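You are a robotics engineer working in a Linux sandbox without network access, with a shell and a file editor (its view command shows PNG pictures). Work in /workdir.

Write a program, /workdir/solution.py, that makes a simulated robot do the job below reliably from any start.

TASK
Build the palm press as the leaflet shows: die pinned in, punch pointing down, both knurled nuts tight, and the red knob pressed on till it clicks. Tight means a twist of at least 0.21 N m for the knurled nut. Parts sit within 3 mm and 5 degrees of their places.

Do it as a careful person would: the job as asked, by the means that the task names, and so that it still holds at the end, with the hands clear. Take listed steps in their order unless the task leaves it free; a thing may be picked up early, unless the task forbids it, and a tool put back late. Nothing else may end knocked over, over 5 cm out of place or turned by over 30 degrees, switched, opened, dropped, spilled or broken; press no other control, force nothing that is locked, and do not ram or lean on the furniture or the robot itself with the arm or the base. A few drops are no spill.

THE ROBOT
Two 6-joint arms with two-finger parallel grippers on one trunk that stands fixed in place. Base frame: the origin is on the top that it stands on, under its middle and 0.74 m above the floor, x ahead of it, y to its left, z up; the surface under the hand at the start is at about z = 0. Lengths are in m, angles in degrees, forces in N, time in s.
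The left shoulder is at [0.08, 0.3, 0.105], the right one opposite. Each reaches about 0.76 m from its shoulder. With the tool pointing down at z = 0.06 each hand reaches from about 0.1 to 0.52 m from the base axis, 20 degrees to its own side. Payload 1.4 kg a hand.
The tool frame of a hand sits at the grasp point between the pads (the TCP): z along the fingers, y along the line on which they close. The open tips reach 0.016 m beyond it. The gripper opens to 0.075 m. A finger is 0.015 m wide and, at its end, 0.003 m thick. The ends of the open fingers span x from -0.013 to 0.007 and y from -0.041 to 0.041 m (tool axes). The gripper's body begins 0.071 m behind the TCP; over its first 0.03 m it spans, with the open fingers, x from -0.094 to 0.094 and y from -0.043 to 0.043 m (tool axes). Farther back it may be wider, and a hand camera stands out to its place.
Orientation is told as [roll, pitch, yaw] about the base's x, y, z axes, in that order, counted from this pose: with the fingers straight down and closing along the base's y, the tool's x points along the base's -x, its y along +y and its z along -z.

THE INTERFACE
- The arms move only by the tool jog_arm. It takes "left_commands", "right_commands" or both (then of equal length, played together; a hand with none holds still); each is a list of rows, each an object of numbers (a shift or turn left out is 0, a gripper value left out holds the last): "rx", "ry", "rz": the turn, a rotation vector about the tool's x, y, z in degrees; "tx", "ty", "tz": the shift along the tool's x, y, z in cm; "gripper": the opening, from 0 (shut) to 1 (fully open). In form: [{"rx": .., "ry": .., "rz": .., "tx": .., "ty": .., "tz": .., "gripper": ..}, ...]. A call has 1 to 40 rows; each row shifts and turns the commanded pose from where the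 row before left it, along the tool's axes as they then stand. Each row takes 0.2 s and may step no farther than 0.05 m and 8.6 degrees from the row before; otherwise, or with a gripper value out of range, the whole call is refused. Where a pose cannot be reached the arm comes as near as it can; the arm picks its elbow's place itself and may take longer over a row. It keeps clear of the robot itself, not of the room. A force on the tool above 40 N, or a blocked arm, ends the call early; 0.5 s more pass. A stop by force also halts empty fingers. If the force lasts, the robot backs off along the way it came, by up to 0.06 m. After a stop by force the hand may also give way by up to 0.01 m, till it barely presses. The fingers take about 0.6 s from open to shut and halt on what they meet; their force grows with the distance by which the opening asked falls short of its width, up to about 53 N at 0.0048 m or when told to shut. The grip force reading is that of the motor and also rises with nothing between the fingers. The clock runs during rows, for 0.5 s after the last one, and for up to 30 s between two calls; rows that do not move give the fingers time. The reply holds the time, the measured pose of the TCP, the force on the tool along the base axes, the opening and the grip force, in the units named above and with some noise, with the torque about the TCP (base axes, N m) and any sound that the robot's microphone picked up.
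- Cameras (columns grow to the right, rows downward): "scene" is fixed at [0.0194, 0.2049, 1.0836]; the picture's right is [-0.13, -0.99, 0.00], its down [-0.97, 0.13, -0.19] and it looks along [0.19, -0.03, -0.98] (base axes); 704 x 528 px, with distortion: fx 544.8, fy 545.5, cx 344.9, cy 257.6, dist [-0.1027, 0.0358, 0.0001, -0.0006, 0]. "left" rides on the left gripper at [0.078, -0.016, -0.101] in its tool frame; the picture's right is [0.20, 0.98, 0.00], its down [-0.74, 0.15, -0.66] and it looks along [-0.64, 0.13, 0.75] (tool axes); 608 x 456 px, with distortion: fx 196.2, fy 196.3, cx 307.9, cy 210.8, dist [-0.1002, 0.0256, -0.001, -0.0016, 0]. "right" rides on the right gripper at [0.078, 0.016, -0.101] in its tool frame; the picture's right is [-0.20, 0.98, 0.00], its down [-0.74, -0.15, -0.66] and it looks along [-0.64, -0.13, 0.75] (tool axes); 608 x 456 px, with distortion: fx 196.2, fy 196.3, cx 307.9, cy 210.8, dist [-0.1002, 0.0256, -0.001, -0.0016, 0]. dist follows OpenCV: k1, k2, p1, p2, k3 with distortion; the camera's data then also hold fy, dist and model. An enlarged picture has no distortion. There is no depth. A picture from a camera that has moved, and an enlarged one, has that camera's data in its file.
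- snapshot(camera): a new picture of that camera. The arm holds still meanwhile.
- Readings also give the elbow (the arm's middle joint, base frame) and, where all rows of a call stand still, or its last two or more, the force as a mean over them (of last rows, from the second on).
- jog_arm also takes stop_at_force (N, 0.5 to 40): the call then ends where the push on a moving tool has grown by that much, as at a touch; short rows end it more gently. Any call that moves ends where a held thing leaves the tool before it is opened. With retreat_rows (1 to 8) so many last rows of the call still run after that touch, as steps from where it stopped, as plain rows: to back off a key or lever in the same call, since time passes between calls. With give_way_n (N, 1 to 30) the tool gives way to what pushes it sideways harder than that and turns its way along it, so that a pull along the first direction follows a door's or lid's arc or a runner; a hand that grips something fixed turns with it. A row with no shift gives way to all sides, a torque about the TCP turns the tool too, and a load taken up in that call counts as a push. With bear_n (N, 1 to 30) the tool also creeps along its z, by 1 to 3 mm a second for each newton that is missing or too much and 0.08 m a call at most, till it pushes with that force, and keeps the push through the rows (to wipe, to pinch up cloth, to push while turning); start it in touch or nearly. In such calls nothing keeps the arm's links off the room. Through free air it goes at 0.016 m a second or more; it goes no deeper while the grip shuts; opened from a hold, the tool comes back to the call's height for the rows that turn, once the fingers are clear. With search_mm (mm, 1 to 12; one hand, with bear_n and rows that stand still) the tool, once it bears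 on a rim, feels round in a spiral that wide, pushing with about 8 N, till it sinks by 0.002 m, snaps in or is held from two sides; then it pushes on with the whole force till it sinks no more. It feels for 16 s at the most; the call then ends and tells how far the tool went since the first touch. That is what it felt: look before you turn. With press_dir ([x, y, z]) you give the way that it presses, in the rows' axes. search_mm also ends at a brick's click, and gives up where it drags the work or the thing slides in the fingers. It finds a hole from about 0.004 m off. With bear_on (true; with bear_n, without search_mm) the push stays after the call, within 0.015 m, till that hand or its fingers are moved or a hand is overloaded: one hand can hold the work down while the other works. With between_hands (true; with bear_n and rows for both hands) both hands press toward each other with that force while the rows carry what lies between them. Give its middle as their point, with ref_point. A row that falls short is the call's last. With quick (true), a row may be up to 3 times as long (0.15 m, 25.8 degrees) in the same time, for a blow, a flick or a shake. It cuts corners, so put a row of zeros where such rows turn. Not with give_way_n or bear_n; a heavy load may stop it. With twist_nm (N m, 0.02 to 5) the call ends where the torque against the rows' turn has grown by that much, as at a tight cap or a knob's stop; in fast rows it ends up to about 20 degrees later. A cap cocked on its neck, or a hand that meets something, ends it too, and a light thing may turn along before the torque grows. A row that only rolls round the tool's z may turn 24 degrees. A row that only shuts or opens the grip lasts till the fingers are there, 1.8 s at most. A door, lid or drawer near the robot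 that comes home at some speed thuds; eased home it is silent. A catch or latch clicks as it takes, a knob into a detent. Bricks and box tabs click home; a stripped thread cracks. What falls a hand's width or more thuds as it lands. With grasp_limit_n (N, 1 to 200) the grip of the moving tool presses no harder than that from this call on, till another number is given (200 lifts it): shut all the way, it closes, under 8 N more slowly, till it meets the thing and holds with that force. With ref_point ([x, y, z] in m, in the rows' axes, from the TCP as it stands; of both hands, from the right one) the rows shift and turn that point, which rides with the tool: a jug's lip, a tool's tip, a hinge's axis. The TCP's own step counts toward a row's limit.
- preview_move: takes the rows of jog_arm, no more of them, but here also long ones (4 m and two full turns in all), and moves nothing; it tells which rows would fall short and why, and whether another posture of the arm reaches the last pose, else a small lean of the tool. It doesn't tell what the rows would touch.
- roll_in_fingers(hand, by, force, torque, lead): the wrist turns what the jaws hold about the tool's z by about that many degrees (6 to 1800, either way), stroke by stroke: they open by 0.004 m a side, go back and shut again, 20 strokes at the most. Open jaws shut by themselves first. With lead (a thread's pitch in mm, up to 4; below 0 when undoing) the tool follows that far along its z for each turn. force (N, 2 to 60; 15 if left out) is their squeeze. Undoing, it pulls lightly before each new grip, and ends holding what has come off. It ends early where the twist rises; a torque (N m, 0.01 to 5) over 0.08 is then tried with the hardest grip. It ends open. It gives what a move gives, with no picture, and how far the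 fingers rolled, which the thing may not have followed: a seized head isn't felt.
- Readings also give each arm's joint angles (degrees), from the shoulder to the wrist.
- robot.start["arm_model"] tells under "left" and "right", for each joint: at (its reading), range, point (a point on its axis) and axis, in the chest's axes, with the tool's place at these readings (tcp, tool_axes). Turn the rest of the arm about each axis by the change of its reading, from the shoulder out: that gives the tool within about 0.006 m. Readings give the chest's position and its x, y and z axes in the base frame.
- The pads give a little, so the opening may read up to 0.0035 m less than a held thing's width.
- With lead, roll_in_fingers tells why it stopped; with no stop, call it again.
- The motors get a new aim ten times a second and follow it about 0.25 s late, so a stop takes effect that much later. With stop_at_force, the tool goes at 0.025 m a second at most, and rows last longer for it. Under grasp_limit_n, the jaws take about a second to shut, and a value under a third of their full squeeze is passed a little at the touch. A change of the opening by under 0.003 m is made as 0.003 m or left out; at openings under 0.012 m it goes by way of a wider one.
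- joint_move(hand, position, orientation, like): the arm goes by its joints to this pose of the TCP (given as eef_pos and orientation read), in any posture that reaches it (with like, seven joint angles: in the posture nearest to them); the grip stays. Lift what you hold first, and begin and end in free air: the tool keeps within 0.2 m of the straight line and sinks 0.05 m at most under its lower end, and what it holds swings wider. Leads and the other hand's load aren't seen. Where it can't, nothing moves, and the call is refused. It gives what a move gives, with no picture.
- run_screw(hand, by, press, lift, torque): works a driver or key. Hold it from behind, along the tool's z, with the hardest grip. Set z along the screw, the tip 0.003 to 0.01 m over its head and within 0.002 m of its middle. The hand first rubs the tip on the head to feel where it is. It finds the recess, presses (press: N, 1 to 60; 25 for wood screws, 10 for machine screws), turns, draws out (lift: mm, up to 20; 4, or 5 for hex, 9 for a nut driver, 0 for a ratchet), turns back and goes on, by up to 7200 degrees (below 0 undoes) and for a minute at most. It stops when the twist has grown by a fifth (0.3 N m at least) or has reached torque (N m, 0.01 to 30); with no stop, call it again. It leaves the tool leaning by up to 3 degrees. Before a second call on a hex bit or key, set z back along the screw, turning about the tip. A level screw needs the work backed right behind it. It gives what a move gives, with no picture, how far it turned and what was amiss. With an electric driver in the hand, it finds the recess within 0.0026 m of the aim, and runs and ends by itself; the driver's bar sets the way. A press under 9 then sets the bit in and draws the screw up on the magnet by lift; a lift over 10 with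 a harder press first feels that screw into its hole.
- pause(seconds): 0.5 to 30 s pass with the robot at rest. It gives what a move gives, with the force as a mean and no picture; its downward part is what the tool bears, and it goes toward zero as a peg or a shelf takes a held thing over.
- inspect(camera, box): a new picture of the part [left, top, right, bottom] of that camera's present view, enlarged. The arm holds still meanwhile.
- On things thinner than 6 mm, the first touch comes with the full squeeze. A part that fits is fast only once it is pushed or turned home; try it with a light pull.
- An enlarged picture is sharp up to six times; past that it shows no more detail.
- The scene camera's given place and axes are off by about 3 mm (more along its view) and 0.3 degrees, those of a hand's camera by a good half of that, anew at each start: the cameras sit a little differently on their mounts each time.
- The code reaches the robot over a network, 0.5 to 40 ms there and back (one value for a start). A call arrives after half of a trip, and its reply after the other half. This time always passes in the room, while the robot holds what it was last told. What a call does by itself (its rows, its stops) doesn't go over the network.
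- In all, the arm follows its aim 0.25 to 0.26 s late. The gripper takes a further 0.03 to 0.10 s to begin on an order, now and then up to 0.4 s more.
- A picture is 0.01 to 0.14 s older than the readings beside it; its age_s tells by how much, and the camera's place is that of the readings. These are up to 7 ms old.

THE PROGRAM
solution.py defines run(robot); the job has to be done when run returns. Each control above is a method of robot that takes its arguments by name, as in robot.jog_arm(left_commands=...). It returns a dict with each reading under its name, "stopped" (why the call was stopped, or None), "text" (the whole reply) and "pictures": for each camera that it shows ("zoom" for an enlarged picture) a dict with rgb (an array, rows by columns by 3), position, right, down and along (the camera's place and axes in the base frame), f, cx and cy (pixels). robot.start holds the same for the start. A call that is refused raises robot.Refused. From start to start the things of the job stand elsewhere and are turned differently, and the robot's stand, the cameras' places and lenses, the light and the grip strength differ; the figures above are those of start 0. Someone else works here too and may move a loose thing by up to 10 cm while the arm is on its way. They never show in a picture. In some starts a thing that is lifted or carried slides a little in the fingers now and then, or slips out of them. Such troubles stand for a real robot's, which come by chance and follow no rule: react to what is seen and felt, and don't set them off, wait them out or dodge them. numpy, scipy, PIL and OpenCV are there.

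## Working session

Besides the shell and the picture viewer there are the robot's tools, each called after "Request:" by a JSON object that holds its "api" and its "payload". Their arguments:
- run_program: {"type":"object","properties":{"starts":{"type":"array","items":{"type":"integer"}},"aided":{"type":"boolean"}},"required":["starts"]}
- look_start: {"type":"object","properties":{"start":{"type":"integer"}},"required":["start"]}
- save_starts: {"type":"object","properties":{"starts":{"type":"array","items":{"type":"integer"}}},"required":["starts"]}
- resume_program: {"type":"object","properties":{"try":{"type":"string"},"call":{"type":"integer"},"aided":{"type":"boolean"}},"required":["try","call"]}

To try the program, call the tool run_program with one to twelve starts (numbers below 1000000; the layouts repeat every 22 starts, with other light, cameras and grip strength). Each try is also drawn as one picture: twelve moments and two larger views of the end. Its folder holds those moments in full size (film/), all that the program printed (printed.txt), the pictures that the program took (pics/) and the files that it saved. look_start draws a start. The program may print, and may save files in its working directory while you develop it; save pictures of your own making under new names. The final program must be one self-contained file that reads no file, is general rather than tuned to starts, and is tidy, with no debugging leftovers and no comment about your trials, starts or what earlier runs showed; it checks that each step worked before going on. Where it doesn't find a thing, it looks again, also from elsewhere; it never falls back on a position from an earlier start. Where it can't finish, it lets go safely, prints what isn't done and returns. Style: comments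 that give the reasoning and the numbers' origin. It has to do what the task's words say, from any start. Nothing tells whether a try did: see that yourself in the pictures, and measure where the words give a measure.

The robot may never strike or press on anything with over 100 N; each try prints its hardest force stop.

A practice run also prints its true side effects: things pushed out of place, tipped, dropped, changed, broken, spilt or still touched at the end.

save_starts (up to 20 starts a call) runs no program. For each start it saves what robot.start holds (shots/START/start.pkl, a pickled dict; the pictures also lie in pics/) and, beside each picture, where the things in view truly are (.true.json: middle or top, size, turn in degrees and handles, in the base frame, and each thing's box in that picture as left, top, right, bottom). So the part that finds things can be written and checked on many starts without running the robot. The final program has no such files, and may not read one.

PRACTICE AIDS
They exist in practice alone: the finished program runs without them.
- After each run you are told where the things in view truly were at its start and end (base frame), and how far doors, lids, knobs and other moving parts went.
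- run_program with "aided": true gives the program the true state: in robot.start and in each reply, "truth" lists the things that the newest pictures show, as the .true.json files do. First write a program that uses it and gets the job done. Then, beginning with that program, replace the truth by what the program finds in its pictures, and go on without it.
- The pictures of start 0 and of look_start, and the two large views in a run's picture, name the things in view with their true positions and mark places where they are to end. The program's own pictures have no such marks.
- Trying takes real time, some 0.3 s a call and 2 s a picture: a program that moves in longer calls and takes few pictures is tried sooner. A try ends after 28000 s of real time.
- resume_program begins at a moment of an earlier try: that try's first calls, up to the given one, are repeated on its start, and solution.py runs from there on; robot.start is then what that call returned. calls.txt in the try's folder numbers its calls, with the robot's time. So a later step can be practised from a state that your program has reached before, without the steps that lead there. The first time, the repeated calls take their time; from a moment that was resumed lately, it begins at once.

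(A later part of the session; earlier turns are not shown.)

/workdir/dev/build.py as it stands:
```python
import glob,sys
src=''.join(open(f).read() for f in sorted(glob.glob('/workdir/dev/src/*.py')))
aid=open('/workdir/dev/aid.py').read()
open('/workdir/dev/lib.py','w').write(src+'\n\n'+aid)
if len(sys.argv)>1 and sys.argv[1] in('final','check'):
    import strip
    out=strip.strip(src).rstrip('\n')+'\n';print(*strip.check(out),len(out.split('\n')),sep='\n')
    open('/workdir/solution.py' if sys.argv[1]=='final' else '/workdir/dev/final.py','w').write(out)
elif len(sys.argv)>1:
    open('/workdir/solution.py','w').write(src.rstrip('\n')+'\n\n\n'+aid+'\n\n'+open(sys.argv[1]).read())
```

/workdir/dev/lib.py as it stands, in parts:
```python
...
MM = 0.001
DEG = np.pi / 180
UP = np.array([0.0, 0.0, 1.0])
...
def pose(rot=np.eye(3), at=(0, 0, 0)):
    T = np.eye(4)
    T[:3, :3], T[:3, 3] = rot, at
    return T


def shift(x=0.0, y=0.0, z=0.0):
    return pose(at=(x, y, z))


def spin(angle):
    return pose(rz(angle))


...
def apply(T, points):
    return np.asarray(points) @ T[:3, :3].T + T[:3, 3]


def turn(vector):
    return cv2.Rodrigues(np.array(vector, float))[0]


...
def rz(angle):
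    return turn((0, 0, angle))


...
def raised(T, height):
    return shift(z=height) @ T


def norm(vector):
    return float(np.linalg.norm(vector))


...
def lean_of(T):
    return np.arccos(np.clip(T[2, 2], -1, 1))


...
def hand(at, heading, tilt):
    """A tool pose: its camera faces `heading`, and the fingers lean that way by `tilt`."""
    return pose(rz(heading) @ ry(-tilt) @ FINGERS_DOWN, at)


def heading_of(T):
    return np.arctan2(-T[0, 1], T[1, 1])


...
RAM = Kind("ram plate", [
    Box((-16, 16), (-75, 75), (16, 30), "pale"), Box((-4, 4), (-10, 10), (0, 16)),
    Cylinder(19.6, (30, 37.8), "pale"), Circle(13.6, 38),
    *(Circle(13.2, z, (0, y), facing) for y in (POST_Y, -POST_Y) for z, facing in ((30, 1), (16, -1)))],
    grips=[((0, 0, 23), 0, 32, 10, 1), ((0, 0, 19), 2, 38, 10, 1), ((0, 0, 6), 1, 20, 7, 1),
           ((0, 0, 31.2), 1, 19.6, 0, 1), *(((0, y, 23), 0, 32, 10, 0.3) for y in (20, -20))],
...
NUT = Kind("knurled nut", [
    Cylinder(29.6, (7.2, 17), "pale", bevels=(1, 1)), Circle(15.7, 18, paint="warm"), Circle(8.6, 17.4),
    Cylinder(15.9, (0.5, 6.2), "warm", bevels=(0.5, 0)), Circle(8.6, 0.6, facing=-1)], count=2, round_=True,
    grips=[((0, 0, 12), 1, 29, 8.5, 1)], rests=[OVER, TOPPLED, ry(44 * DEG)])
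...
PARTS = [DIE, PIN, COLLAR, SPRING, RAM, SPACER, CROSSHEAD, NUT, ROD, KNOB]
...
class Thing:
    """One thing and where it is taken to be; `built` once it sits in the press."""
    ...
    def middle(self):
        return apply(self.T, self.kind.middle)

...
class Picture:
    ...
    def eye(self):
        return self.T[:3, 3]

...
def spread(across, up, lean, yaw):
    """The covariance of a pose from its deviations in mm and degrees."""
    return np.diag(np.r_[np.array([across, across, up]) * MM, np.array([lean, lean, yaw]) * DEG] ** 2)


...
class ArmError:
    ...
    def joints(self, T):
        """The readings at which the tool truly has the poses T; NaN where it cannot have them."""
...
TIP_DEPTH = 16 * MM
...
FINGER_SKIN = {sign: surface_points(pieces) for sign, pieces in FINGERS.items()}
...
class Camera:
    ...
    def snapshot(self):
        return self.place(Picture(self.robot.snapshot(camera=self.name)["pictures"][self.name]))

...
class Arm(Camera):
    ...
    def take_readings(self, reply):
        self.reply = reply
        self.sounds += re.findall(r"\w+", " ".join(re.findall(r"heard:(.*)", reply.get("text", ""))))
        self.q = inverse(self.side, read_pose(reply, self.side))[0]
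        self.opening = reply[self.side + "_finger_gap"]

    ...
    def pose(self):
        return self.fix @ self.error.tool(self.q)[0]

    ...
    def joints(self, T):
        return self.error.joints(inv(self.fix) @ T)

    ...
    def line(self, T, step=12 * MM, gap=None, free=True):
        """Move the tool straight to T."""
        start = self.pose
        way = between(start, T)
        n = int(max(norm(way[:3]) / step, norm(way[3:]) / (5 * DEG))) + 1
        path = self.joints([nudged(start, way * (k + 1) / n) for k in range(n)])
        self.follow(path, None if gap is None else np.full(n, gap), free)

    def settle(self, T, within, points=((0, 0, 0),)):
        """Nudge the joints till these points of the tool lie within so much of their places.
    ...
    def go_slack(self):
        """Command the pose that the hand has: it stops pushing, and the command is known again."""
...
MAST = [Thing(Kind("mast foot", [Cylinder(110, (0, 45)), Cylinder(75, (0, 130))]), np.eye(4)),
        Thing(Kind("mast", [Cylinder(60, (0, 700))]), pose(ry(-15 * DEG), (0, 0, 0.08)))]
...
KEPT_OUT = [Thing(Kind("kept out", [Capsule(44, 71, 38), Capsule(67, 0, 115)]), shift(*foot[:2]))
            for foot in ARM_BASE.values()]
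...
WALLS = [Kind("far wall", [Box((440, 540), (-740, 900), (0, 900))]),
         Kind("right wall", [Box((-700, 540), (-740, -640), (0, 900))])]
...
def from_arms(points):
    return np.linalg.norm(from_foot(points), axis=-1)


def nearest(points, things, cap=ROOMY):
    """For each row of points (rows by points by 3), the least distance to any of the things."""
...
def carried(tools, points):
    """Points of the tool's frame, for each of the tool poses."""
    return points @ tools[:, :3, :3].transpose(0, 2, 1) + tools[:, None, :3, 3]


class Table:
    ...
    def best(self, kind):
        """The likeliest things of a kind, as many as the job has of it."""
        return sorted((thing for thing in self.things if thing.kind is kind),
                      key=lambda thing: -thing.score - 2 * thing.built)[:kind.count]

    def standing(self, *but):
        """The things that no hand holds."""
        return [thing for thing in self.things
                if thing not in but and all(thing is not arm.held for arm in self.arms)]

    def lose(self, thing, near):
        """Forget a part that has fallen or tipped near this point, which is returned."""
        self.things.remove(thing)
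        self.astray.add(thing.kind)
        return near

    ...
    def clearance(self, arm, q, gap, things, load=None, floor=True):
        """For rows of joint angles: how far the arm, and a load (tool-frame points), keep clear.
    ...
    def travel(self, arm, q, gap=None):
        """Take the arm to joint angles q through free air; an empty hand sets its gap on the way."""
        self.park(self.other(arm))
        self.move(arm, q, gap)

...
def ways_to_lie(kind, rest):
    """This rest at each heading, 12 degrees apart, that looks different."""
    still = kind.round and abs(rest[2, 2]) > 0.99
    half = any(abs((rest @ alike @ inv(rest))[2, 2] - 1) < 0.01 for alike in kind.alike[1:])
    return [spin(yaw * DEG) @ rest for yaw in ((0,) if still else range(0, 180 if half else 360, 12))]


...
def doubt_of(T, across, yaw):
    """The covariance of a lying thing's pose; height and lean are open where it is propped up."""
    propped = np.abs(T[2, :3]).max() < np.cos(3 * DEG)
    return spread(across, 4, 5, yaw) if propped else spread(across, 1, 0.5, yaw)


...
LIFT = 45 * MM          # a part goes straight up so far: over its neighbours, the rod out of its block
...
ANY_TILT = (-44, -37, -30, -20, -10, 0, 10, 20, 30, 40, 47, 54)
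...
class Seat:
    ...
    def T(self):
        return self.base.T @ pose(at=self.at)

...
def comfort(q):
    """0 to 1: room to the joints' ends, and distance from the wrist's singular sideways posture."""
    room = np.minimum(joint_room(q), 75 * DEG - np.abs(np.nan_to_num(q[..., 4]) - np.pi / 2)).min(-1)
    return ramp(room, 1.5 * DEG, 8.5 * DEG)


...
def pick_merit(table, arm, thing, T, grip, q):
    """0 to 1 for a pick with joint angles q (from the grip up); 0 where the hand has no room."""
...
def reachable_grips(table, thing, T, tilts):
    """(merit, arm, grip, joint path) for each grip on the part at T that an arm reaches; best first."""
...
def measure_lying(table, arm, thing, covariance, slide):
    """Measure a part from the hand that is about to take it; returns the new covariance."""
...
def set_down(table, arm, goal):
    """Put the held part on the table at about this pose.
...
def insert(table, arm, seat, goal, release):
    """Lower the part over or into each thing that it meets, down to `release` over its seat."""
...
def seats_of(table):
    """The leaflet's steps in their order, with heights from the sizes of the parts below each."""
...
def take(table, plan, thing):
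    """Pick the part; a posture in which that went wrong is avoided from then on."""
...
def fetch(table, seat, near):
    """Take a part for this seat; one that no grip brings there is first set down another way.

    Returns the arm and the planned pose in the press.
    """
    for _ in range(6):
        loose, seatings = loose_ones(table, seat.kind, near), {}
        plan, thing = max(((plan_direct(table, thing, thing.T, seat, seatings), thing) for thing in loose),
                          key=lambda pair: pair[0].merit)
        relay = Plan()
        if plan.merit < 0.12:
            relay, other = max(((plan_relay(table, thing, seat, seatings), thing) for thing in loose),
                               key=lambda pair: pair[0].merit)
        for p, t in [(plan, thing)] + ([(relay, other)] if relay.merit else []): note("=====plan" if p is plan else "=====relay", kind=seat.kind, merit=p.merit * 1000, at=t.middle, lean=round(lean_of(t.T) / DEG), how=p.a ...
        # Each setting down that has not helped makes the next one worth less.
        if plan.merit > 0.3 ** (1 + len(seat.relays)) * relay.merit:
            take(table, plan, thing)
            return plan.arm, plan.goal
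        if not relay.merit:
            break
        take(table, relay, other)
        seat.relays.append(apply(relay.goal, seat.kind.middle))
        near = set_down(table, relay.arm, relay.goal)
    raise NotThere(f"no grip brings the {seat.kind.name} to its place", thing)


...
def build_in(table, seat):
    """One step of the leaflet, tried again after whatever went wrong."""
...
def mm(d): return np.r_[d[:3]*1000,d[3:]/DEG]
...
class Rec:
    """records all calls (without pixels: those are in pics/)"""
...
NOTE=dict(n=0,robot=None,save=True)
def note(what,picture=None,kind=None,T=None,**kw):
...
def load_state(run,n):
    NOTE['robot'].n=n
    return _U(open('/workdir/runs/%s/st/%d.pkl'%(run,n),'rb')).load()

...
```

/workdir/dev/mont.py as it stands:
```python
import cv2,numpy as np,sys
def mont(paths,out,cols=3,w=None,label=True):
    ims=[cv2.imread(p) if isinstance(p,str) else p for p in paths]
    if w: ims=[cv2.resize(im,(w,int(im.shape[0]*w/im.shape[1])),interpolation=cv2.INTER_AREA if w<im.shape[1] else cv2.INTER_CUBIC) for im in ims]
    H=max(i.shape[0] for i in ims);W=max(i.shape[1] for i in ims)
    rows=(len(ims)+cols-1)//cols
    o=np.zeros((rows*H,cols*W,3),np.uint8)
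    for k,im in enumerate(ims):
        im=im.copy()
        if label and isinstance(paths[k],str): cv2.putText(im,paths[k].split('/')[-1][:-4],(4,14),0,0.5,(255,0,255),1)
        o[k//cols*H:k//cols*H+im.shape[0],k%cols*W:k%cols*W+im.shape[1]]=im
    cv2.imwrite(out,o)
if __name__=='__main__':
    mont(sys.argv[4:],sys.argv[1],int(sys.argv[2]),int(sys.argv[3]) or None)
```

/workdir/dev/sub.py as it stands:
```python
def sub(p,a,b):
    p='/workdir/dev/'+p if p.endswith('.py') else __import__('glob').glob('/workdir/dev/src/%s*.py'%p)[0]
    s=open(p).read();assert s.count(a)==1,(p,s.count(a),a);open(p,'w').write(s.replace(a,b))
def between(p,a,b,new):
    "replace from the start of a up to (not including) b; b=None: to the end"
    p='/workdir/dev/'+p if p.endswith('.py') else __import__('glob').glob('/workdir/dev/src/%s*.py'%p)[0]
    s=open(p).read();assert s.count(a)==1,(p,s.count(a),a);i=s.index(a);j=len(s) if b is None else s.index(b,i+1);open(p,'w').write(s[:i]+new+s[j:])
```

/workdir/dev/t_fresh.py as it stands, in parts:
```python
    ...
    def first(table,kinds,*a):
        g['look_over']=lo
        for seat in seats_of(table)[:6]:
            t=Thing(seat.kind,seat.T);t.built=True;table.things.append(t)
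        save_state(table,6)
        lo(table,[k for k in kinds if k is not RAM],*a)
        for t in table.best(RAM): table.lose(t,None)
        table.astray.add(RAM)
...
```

```bash
cd /workdir/dev; N=../runs/050_start172/n; python3 mont.py /workdir/view/x.png 3 520 $N/018_* $N/044_* $N/050_* $N/067_* $N/074_* $N/079_* $N/096_* $N/100_* $N/150_*
```

```text
(no output)
```

View /workdir/view/x.png

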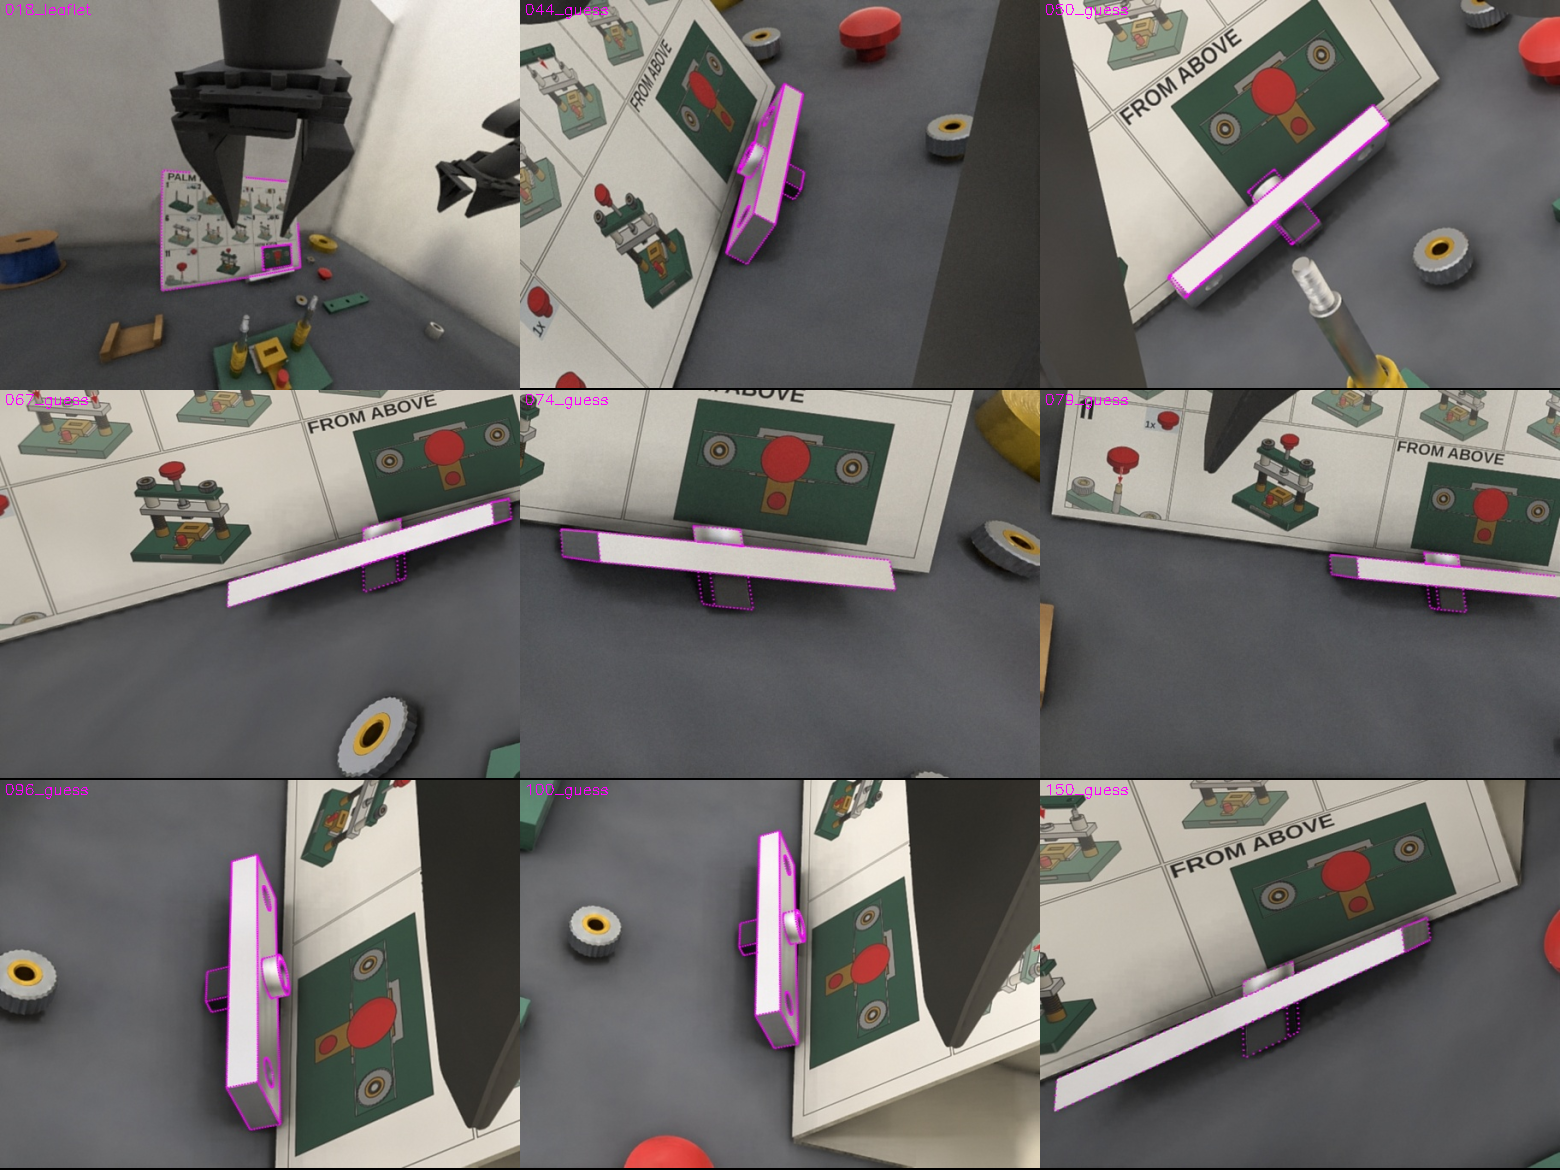

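```bash
cd /workdir/dev; grep -n -E "^def (hand|heading_of|raised|tipping|turn)\b" -A7 src/*.py | cut -d- -f3- | cut -c1-130; cat > o_172.py <<'E'
from lib import *
import lib
class R: n=0
NOTE['robot']=R()
table,_=load_state('050_start172',89)
seat=seats_of(table)[6]
def grippable(ram):
    return max((m*pick_merit(table,a,ram,ram.T,g,p) for m,a,g,p in reachable_grips(table,ram,ram.T,ANY_TILT)),default=0)
if __name__=='__main__':
  for rest in (4,5,1):
    for yaw in (3,33,-27,183):
        out=[]
        for x in (.481,.46,.44,.42,.40):
            ram=Thing(RAM,shift(x,-.06)@spin(yaw*DEG)@RAM.rests[rest]);t=time.time()
            sv=table.things;table.things=[k for k in sv if k.kind is not NUT]
            out.append('%.2f'%grippable(ram));table.things=sv
        print(round(lean_of(ram.T)/DEG),yaw,out,round(time.time()-t,2))
E
python3 o_172.py
```

```text
src/10_geometry.py:61:def turn(vector):
    return cv2.Rodrigues(np.array(vector, float))[0]


def turn_of(rot):
    return Rotation.from_matrix(rot).as_rotvec()



src/10_geometry.py:81:def tipping(direction):
    """The least turn that takes the z axis to this direction."""
    return Rotation.align_vectors([direction], [UP])[0].as_matrix()


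def nudged(T, step):
    """T shifted by step[:3] and turned about its own origin by step[3:], both in world axes."""
    return pose(turn(step[3:]) @ T[:3, :3], T[:3, 3] + step[:3])

src/10_geometry.py:96:def raised(T, height):
    return shift(z=height) @ T


def norm(vector):
    return float(np.linalg.norm(vector))



src/10_geometry.py:115:def hand(at, heading, tilt):
    """A tool pose: its camera faces `heading`, and the fingers lean that way by `tilt`."""
    return pose(rz(heading) @ ry(-tilt) @ FINGERS_DOWN, at)


src/10_geometry.py:120:def heading_of(T):
    return np.arctan2(-T[0, 1], T[1, 1])
53 3 ['0.00', '0.00', '0.00', '0.00', '0.00'] 0.13
53 33 ['0.00', '0.00', '0.00', '0.00', '0.00'] 0.14
53 -27 ['0.00', '0.00', '0.00', '0.00', '0.04'] 0.14
53 183 ['0.96', '0.96', '0.96', '0.96', '0.96'] 0.14
129 3 ['0.96', '0.96', '0.96', '0.96', '0.96'] 0.07
129 33 ['0.93', '0.98', '0.98', '0.98', '0.98'] 0.06
129 -27 ['0.93', '0.95', '0.97', '0.87', '0.97'] 0.13
129 183 ['0.92', '0.96', '0.96', '0.96', '0.96'] 0.07
90 3 ['0.88', '0.94', '0.95', '0.95', '0.96'] 0.17
90 33 ['0.89', '0.93', '0.97', '0.97', '0.93'] 0.23
90 -27 ['0.86', '0.96', '0.96', '0.96', '0.96'] 0.25
90 183 ['0.88', '0.94', '0.95', '0.95', '0.96'] 0.21
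```

```bash
cd /workdir/dev; nproc; cat > o_holes.py <<'E'
from o_172 import *
from multiprocessing import Pool
table.things=[t for t in table.things if t.kind in WALLS]
def grippable(ram):
    for m,a,g,p in reachable_grips(table,ram,ram.T,ANY_TILT):
        if pick_merit(table,a,ram,ram.T,g,p)>0: return 1
    return 0
def job(a):
    k,r=a;kind=PARTS[k];rest=kind.rests[r];out=[]
    for x,y in ((.2,.3),(.3,.3),(.4,.3),(.48,.3),(.55,.3),(.15,0),(.3,0),(.4,0),(.48,0)):
        ways=ways_to_lie(kind,rest)[::3]
        out.append('%3d'%(100*np.mean([grippable(Thing(kind,shift(x,y+.001)@w)) for w in ways])))
    return '%-12s %3d '%(kind.name,round(lean_of(rest)/DEG))+' '.join(out)
if __name__=='__main__':
    table.floor=lambda p:np.zeros(np.shape(p)[:-1])
    with Pool(4) as p:
        for l in p.map(job,[(k,r) for k,kind in enumerate(PARTS) for r in range(len(kind.rests))],1): print(l)
E
time OMP_NUM_THREADS=1 python3 o_holes.py
```

```text
2
die            0 100 100 100 100 100 100 100 100 100
die          180 100 100 100 100 100 100 100 100 100
die           90 100 100 100 100 100 100 100 100 100
die           90 100 100 100 100 100 100 100 100 100
die           90 100 100 100 100 100 100 100 100 100
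die pin        0 100 100 100 100 100 100 100 100 100
die pin      180 100 100 100 100 100 100 100 100 100
die pin       90 100 100 100 100 100 100 100 100 100
die pin       77 100 100 100 100 100 100 100 100 100
collar         0 100 100 100 100 100 100 100 100 100
collar        90 100 100 100 100 100 100 100 100 100
spring         0 100 100 100 100 100 100 100 100 100
spring        90 100 100 100 100 100 100 100 100 100
ram plate      0 100 100 100 100 100 100 100 100 100
ram plate     90 100 100 100 100 100 100 100 100 100
ram plate     14 100 100 100 100 100 100 100 100 100
ram plate    180 100 100 100 100 100 100 100 100 100
ram plate     53  80 100 100  70  50  90 100  70  70
ram plate    129  80 100 100 100 100 100 100 100 100
spacer         0 100 100 100 100 100 100 100 100 100
spacer        90 100 100 100 100 100 100 100 100 100
crosshead      0 100 100 100 100  80 100 100 100 100
crosshead     90 100 100 100 100  80 100 100 100 100
knurled nut    0 100 100 100 100 100 100 100 100 100
knurled nut  180 100 100 100 100 100 100 100 100 100
knurled nut   90 100 100 100 100 100 100 100 100 100
knurled nut   44 100 100 100 100 100 100 100 100 100
push rod       0 100 100 100 100 100 100 100 100 100
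push rod      90 100 100 100 100 100 100 100 100 100
knob           0 100 100 100 100 100 100 100 100 100
knob         180 100 100 100 100 100 100 100 100 100
knob          90 100 100 100 100 100 100 100 100 100
knob          56 100 100 100 100 100 100 100 100 100
real	0m44.375s
user	1m25.327s
sys	0m0.230s
```

```bash
cd /workdir/runs; for d in 02[6-9]* 03* 04[0-8]*; do p=$d/printed.txt; [ -f $p ] || continue; n=$(grep -c "no grip brings" $p); l=$(grep -c "left the tool" $p); s=$(grep -E "^Stopped|CRASH" $p | head -1 | cut -c1-70); if [ $n -gt 0 -o $l -gt 0 -o -n "$s" ]; then echo "$d nogrip=$n slip=$l [$(grep 'left the tool' $p | sed -E 's/Trouble with the ([a-z ]+):.*/\1/' | tr '\n' ',')] $(grep 'no grip brings' $p | head -1 | sed -E 's/Trouble with the ([a-z ]+):.*/NG:\1/') $s"; fi; done; ls -d 02[6-9]* 03* 04[0-8]* | wc -l
```

```text
029_start45 nogrip=7 slip=1 [die,] NG:die Stopped: the die could not be built in. Not built in: die, die pin, co
030_start45 nogrip=2 slip=1 [die,] NG:die Stopped: the die could not be built in. Not built in: die, die pin, co
030_start70 nogrip=1 slip=0 [] NG:knurled nut 
030_start71 nogrip=12 slip=0 [] NG:collar Stopped: the collar could not be built in. Not built in: collar, sprin
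030_start72 nogrip=0 slip=0 []  Stopped: the crosshead could not be built in. Not built in: crosshead,
030_start73 nogrip=0 slip=0 []  Stopped: the die could not be built in. Not built in: die, die pin, co
030_start76 nogrip=1 slip=0 [] NG:ram plate 
030_start79 nogrip=1 slip=0 [] NG:knurled nut 
030_start83 nogrip=0 slip=0 []  Stopped: it found no way there; nothing moved. Not built in: spring, r
033_start106 nogrip=0 slip=1 [die,]  
033_start45 nogrip=0 slip=2 [knurled nut,knurled nut,]  
033_start71 nogrip=12 slip=0 [] NG:collar Stopped: the collar could not be built in. Not built in: collar, sprin
035_start111 nogrip=2 slip=2 [die,knurled nut,] NG:knurled nut CRASH Watchdog('WATCHDOG 1801 calls 2170 s') on.py", line 897, in look
035_start113 nogrip=0 slip=0 []  CRASH ValueError('Found zero norm quaternions in `quat`.')  in <genexp
035_start114 nogrip=1 slip=0 [] NG:knurled nut 
035_start115 nogrip=0 slip=1 [crosshead,]  
035_start118 nogrip=0 slip=0 []  Stopped: the right arm stopped: out of reach. Not built in: knob.
035_start124 nogrip=4 slip=0 [] NG:die pin 
036_start124 nogrip=1 slip=1 [knurled nut,] NG:ram plate 
036_start126 nogrip=0 slip=1 [crosshead,]  
036_start129 nogrip=0 slip=1 [crosshead,]  
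036_start130 nogrip=0 slip=1 [knurled nut,]  
036_start132 nogrip=0 slip=0 []  Stopped: the press base is not in view. Not built in: every part.
037_start113 nogrip=0 slip=1 [collar,]  
037_start124 nogrip=1 slip=3 [collar,ram plate,crosshead,] NG:ram plate Stopped: the crosshead could not be built in. Not built in: crosshead,
037_start129 nogrip=0 slip=0 []  Stopped: the push rod could not be built in. Not built in: push rod, k
037_start136 nogrip=0 slip=2 [die,ram plate,]  
038_start113 nogrip=1 slip=1 [knurled nut,] NG:knurled nut CRASH Watchdog('WATCHDOG 1801 calls 2728 s') on.py", line 920, in look
038_start129 nogrip=0 slip=2 [collar,ram plate,]  
038_start144 nogrip=1 slip=0 [] NG:collar CRASH Watchdog('WATCHDOG 1801 calls 2750 s') on.py", line 920, in look
039_start113 nogrip=0 slip=1 [knurled nut,]  
041_start158 nogrip=1 slip=0 [] NG:knurled nut 
042_start165 nogrip=2 slip=1 [ram plate,] NG:knurled nut Stopped: the knurled nut could not be built in. Not built in: knurled 
042_start167 nogrip=1 slip=1 [knurled nut,] NG:ram plate 
042_start169 nogrip=1 slip=2 [knurled nut,knurled nut,] NG:knurled nut Stopped: the knurled nut could not be built in. Not built in: knurled 
043_start165 nogrip=0 slip=0 []  CRASH Watchdog('nuts done')
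043_start168 nogrip=0 slip=0 []  CRASH Watchdog('nuts done')
043_start169 nogrip=0 slip=1 [collar,]  CRASH Watchdog('nuts done')
045_start169 nogrip=0 slip=0 []  CRASH Watchdog('enough') ion.py", line 2735, in build_in
046_start169 nogrip=0 slip=0 []  CRASH Watchdog('enough') ion.py", line 2735, in build_in
047_start169 nogrip=0 slip=0 []  CRASH Watchdog('enough') ion.py", line 2744, in build_in
048_start172 nogrip=8 slip=1 [ram plate,] NG:ram plate Stopped: the ram plate could not be built in. Not built in: ram plate,
048_start177 nogrip=0 slip=1 [knurled nut,]  
048_start183 nogrip=0 slip=1 [knurled nut,]  
136
```

```bash
cd /workdir/dev; cat > src/75_pushing.py <<'E'


# ---------------------------------------------------------------- pushing a part that no grip fits

PUSH_GAP = 4 * MM       # the shut fingers come down this far behind the part


def pushes(table, thing):
    """The level ways along which the part gains room or reach and meets nothing, the best first."""
    others, skin = table.standing(thing) + MAST, thing.skin

    def worth(way):
        room = nearest((skin + way)[None], others + KEPT_OUT, 0.05)[0]
        return room - 0.3 * abs(from_arms(thing.middle + way) - 0.28)

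    def free(way):
        swept = skin + np.linspace(0, 1, 7)[:, None, None] * way
        rooms = [nearest(swept, [other]) for other in others]
        return all(room.min() > min(room[0] - 1.5 * MM, 4 * MM) for room in rooms)

    ways = [length * MM * rz(angle * DEG)[:, 0] for angle in range(0, 360, 20) for length in (30, 50)]
    ways = sorted((way for way in ways if worth(way) > worth(0) + 5 * MM), key=worth, reverse=True)
    if thing.kind is RAM and 45 * DEG < lean_of(thing.T) < 60 * DEG:
        # Propped on its punch it is 7 mm from tipping onto its side, where it has more grips.
        facing = thing.T[:3, 2] * [1, 1, 0]
        ways.insert(0, 14 * MM * facing / norm(facing))
    return filter(free, ways)


def poses_behind(table, thing, ahead):
    """Tool poses from which the flat back of a shut finger pushes the part in this direction."""
    fingers, across = np.vstack(list(FINGER_SKIN.values())), np.cross(UP, ahead)
    floor = table.floor(thing.middle)
    heights = floor + 5 * MM, max(floor + 5 * MM, thing.middle[2])
    # The ram plate's socket and punch are in the way at its middle.
    asides = (27 * MM, -27 * MM) if thing.kind is RAM else (0,)
    for lean, tilt, sense, height, aside in itertools.product(
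            (0, 12, -12, 24), (0, 20, -20, 35, -35), (1, -1), heights, asides):
        heading = np.arctan2(*(sense * across)[1::-1])
        rot = turn(across * lean * DEG) @ hand((0, 0, 0), heading, tilt * DEG)[:3, :3]
        tip = np.r_[(thing.middle + aside * across)[:2], height + 7 * MM * abs(np.sin(tilt * DEG))]
        tools = np.array([pose(rot, tip - back * ahead - TIP_DEPTH * rot[:, 2])
                          for back in np.arange(0, thing.kind.radius + 30 * MM, 1.5 * MM)])
        rooms = nearest(carried(tools, fingers), [thing], 2 * PUSH_GAP)
        if rooms.min() < 0 and rooms[-1] > PUSH_GAP:
            yield tools[np.flatnonzero(rooms <= PUSH_GAP)[-1] + 1]


def plan_push(table, thing):
    """(arm, the tool's pose behind the part, its way from there) for the best push that has room; or None."""
    for way in pushes(table, thing):
        ahead = way / norm(way)
        way, options = way + PUSH_GAP * ahead, []
        for start, arm in itertools.product(poses_behind(table, thing, ahead), table.arms):
            down = [raised(start, height) for height in np.linspace(LIFT, 0, 4)]
            along = [pose(at=share * way) @ start for share in (0.25, 0.5, 0.75, 1)]
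            q = arm.error.joints([*down, *along, raised(along[-1], LIFT)])
            if comfort(q) > 0.3:
                room = min(table.clearance(arm, q[:4], 0, table.standing()).min(),
                           table.clearance(arm, q[4:], 0, table.standing(thing)).min())
                options.append((room, arm, start, way))
                if room > 0.9 * PUSH_GAP:
                    break
        if options and (best := max(options, key=lambda option: option[0]))[0] > 2 * MM:
            return best[1:]
    return None


def push(table, thing, arm, start, way):
    """Push the part along, as far as it goes easily. Returns where to look for it, since it may turn or tip."""
    arm.width, planned_at = 0.0, thing.middle
    table.travel(arm, arm.error.joints(raised(start, LIFT))[0], 0.0)
    measure_lying(table, arm, thing, doubt_of(thing.T, 5, 4) + spread(0, 1.7, 0.5, 0), 15 * MM)
    start = pose(at=thing.middle - planned_at) @ start
    for height in (20 * MM, 0):
        arm.line(raised(start, height), 6 * MM)
        arm.settle(raised(start, height), 1.5 * MM)
    for share in np.linspace(0, 1, int(norm(way) / (10 * MM)) + 2)[1:]:
        aim = pose(at=share * way) @ start
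        arm.line(aim, 4 * MM, free=False)
        note("push", off=between(aim, arm.pose), f=arm.reply[arm.side + "_contact_force"])
        # Sliding takes 3 N at most, which holds the hand back by 4 mm.
        if norm(between(aim, arm.pose)[:3]) > 8 * MM:
            break
    # What is seen at the very same place again may be no part at all.
    table.disproved.append(thing)
    near = table.lose(thing, thing.middle + way)
    arm.go_slack()
    arm.line(raised(arm.pose, LIFT), 6 * MM, free=False)
    return near
E
python3 - <<'E'
from sub import *
sub('90','''        if not relay.merit:
            break
        take(table, relay, other)
        seat.relays.append(apply(relay.goal, seat.kind.middle))
        near = set_down(table, relay.arm, relay.goal)
''','''        if relay.merit:
            take(table, relay, other)
            seat.relays.append(apply(relay.goal, seat.kind.middle))
            near = set_down(table, relay.arm, relay.goal)
        elif way_out := plan_push(table, thing):
            note("=====push", way=way_out[2], side=way_out[0].side, at=way_out[1][:3, 3], z=way_out[1][:3, 2])
            near = push(table, thing, *way_out)
        else:
            break
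''')
sub('90','one that no grip brings there is first set down another way.','one that no grip brings there is first set down another way, or pushed.')
E
python3 build.py check; cat > o_push.py <<'E'
from o_172 import *
for x,y,yaw,rest in ((.481,-.032,3,4),(.45,-.032,3,4),(.445,-.04,-25,4),(.445,-.02,25,4)):
    ram=Thing(RAM,shift(x,y)@spin(yaw*DEG)@RAM.rests[rest]);table.things.append(ram);t=time.time()
    print([np.round(w*1000) for w in pushes(table,ram)][:6])
    p=plan_push(table,ram)
    print(p and (p[0].side,apply(p[1],(0,0,TIP_DEPTH))*1000,p[1][:3,2],p[2]*1000),round(time.time()-t,1))
    table.things.remove(ram)
E
python3 o_push.py
```

```text
hides: unused eye
2844
[array([-38., -32.,   0.]), array([-38.,  32.,   0.]), array([-25., -43.,   0.]), array([-30.,   0.,   0.]), array([-28., -10.,   0.]), array([-47.,  17.,   0.])]
('left', array([503.86,  22.43,  18.64]), array([ 0.37, -0.44, -0.82]), array([-41.37, -34.71,   0.  ])) 4.4
[array([14.,  1.,  0.]), array([ -9., -49.,   0.]), array([-9., 49.,  0.])]
('right', array([424.45, -60.38,   5.  ]), array([ 0.,  0., -1.]), array([17.98,  0.94,  0.  ])) 2.0
[array([ -9., -49.,   0.]), array([-25., -43.,   0.]), array([-15., -26.,   0.]), array([ -5., -30.,   0.])]
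('left', array([487.22,  43.94,   9.02]), array([ 0.56, -0.1 , -0.82]), array([ -9.38, -53.18,   0.  ])) 2.6
[array([-25.,  43.,   0.]), array([-38.,  32.,   0.]), array([-23.,  19.,   0.]), array([-28.,  10.,   0.]), array([ -9., -49.,   0.]), array([-15., -26.,   0.])]
('right', array([ 465.87, -110.14,    7.39]), array([ 0.3 ,  0.17, -0.94]), array([-27.  ,  46.77,   0.  ])) 2.6
```

```bash
cd /workdir/dev; python3 - <<'E'
from sub import *
sub('75','''    ways = [length * MM * rz(angle * DEG)[:, 0] for angle in range(0, 360, 20) for length in (30, 50)]
''','''    # A finger would glance off a side that it meets at a slant.
    angles = np.arange(0, 360, 30 if thing.kind.round and abs(thing.T[2, 2]) > 0.98 else 90) * DEG
    ways = [length * MM * rz(heading_of(thing.T) + angle)[:, 0] for angle in angles for length in (30, 50)]
''')
sub('75','''    # The ram plate's socket and punch are in the way at its middle.
    asides = (27 * MM, -27 * MM) if thing.kind is RAM else (0,)
    for lean, tilt, sense, height, aside in itertools.product(
            (0, 12, -12, 24), (0, 20, -20, 35, -35), (1, -1), heights, asides):
''','''    asides = [0]
    if thing.kind is RAM:
        # Its socket and punch are in the way at the middle, so the end with less room is pushed first.
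        ends = thing.middle - 20 * MM * ahead + np.outer((75 * MM, -75 * MM), across)
        asides = [*np.array([27, -27])[np.argsort(nearest(ends[:, None], table.standing(thing), 0.1))] * MM, 0]
    for aside, lean, tilt, sense, height in itertools.product(
            asides, (0, 12, -12, 24), (0, 20, -20, 35, -35), (1, -1), heights):
''')
E
python3 build.py check; python3 o_push.py
cat > t_fresh2.py <<'E'
def run(robot):
    st=dict(robot.start);st['pictures']={c:robot.snapshot(camera=c)['pictures'][c] for c in('scene','left','right')};robot.start=st
    robot=NOTE['robot']=Rec(robot,limit=600,calls=700);NOTE['keep']=False;NOTE['log']=open('log.txt','w')
    table,_=load_state('050_start172',89)
    try:
        for a in table.arms: a.take_readings(robot.pause(seconds=.5));a.go_slack();a.fix=np.eye(4)
        table.things.append(Thing(RAM,shift(.481,-.032)@spin(3*DEG)@RAM.rests[4]))
        build_in(table,seats_of(table)[6])
        print('done')
    except (Exception,Watchdog) as e: print('CRASH',repr(e),traceback.format_exc()[-700:])
E
python3 build.py t_fresh2.py
```

```text
hides: unused eye
2849
[array([-30.,  -2.,   0.]), array([-50.,  -3.,   0.]), array([  3., -50.,   0.])]
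('left', array([502.06,  -3.86,  17.02]), array([ 0.21, -0.33, -0.92]), array([-33.95,  -1.78,   0.  ])) 4.6
[array([14.,  1.,  0.])]
('right', array([424.45, -60.38,   5.  ]), array([ 0.,  0., -1.]), array([17.98,  0.94,  0.  ])) 3.0
[array([-21., -45.,   0.]), array([-13., -27.,   0.])]
('right', array([478.35, -32.38,  17.02]), array([ 0.31, -0.14, -0.94]), array([-22.82, -48.94,   0.  ])) 4.2
[array([-21.,  45.,   0.]), array([-13.,  27.,   0.]), array([-27., -13.,   0.])]
('right', array([478.35, -27.62,  17.02]), array([ 0.31,  0.14, -0.94]), array([-22.82,  48.94,   0.  ])) 3.8
```

Request:
{"api": "resume_program", "payload": {"try": "048_start172", "call": 389}}

```text
start 172: the program ran to its end; ended at 1366 s after 459 calls; force stops 0; side effects: none; picture: runs/051_start172/film.png
truly, at the start (base frame, m): brass die middle [0.383, 0.084, 0.01], turned -178.0 degrees; red die pin middle [0.154, -0.232, 0.018], turned 84.0 degrees; ram plate middle [0.461, -0.028, 0.019], turned 105.0 degrees; green crosshead middle [0.349, -0.196, 0.006], turned 86.0 degrees; push rod middle [0.141, -0.039, 0.049], turned -109.0 degrees; brass collar middle [0.148, 0.236, 0.01], turned 136.0 degrees; yellow press spring middle [0.375, 0.158, 0.02], turned -39.0 degrees; white spacer middle [0.208, -0.343, 0.014], turned -72.0 degrees; brass collar middle [0.308, 0.507, 0.01], turned 177.0 degrees; yellow press spring middle [0.43, 0.399, 0.02], turned -92.0 degrees; white spacer middle [0.113, -0.126, 0.014], turned 3.0 degrees; red palm knob middle [0.452, -0.208, 0.015], turned -131.0 degrees; knurled nut middle [0.39, -0.065, 0.009], turned 155.0 degrees; knurled nut middle [0.533, -0.221, 0.009], turned 175.0 degrees; wooden rest middle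 [0.405, 0.29, 0.012], turned -90.0 degrees; press base middle [0.285, 0.08, 0.074], turned -90.0 degrees
truly, at the end (base frame, m): brass die middle [0.28, 0.08, 0.034], turned -90.0 degrees; red die pin middle [0.259, 0.079, 0.031], turned -80.0 degrees; ram plate middle [0.465, -0.039, 0.015], turned 90.0 degrees; green crosshead middle [0.349, -0.196, 0.006], turned 86.0 degrees; push rod middle [0.141, -0.039, 0.049], turned -109.0 degrees; brass collar middle [0.297, 0.022, 0.034], turned -43.0 degrees; yellow press spring middle [0.297, 0.022, 0.064], turned -52.0 degrees; white spacer middle [0.208, -0.343, 0.014], turned -72.0 degrees; brass collar middle [0.297, 0.138, 0.034], turned 107.0 degrees; yellow press spring middle [0.297, 0.138, 0.064], turned -137.0 degrees; white spacer middle [0.113, -0.126, 0.014], turned 3.0 degrees; red palm knob middle [0.452, -0.208, 0.015], turned -131.0 degrees; knurled nut middle [0.39, -0.065, 0.009], turned 155.0 degrees; knurled nut middle [0.533, -0.221, 0.009], turned 175.0 degrees; leaflet middle [0.611, 0.048, 0.133], turned -89.0 degrees; press base middle [0.285, 0.08, 0.074], turned -90.0 degrees
Trouble with the ram plate: no grip brings the ram plate to its place.
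Trouble with the ram plate: no grip brings the ram plate to its place.
CRASH Watchdog('WATCHDOG 545 calls 600 s') ne 1054, in follow
    why = self.send(self.with_lead(path, free)[rows], None if gaps is None else gaps[rows])
  File "solution.py", line 1020, in send
    self.take_readings(self.robot.jog_arm(
                       ~~~~~~~~~~~~~~~~~~^
        **{self.side + "_commands": [row for row, _ in batch]}, **options))
        ^^^^^^^^^^^^^^^^^^^^^^^^^^^^^^^^^^^^^^^^^^^^^^^^^^^^^^^^^^^^^^^^^^
  File "solution.py", line 2922, in call
    if time.time()-s.t0>s.limit or s.n>s.calls: raise Watchdog('WATCHDOG %d calls %d s'%(s.n,time.time()-s.t0))
                                                ^^^^^^^^^^^^^^^^^^^^^^^^^^^^^^^^^^^^^^^^^^^^^^^^^^^^^^^^^^^^^^^
<run_path>.Watchdog: WATCHDOG 545 calls 600 s
```

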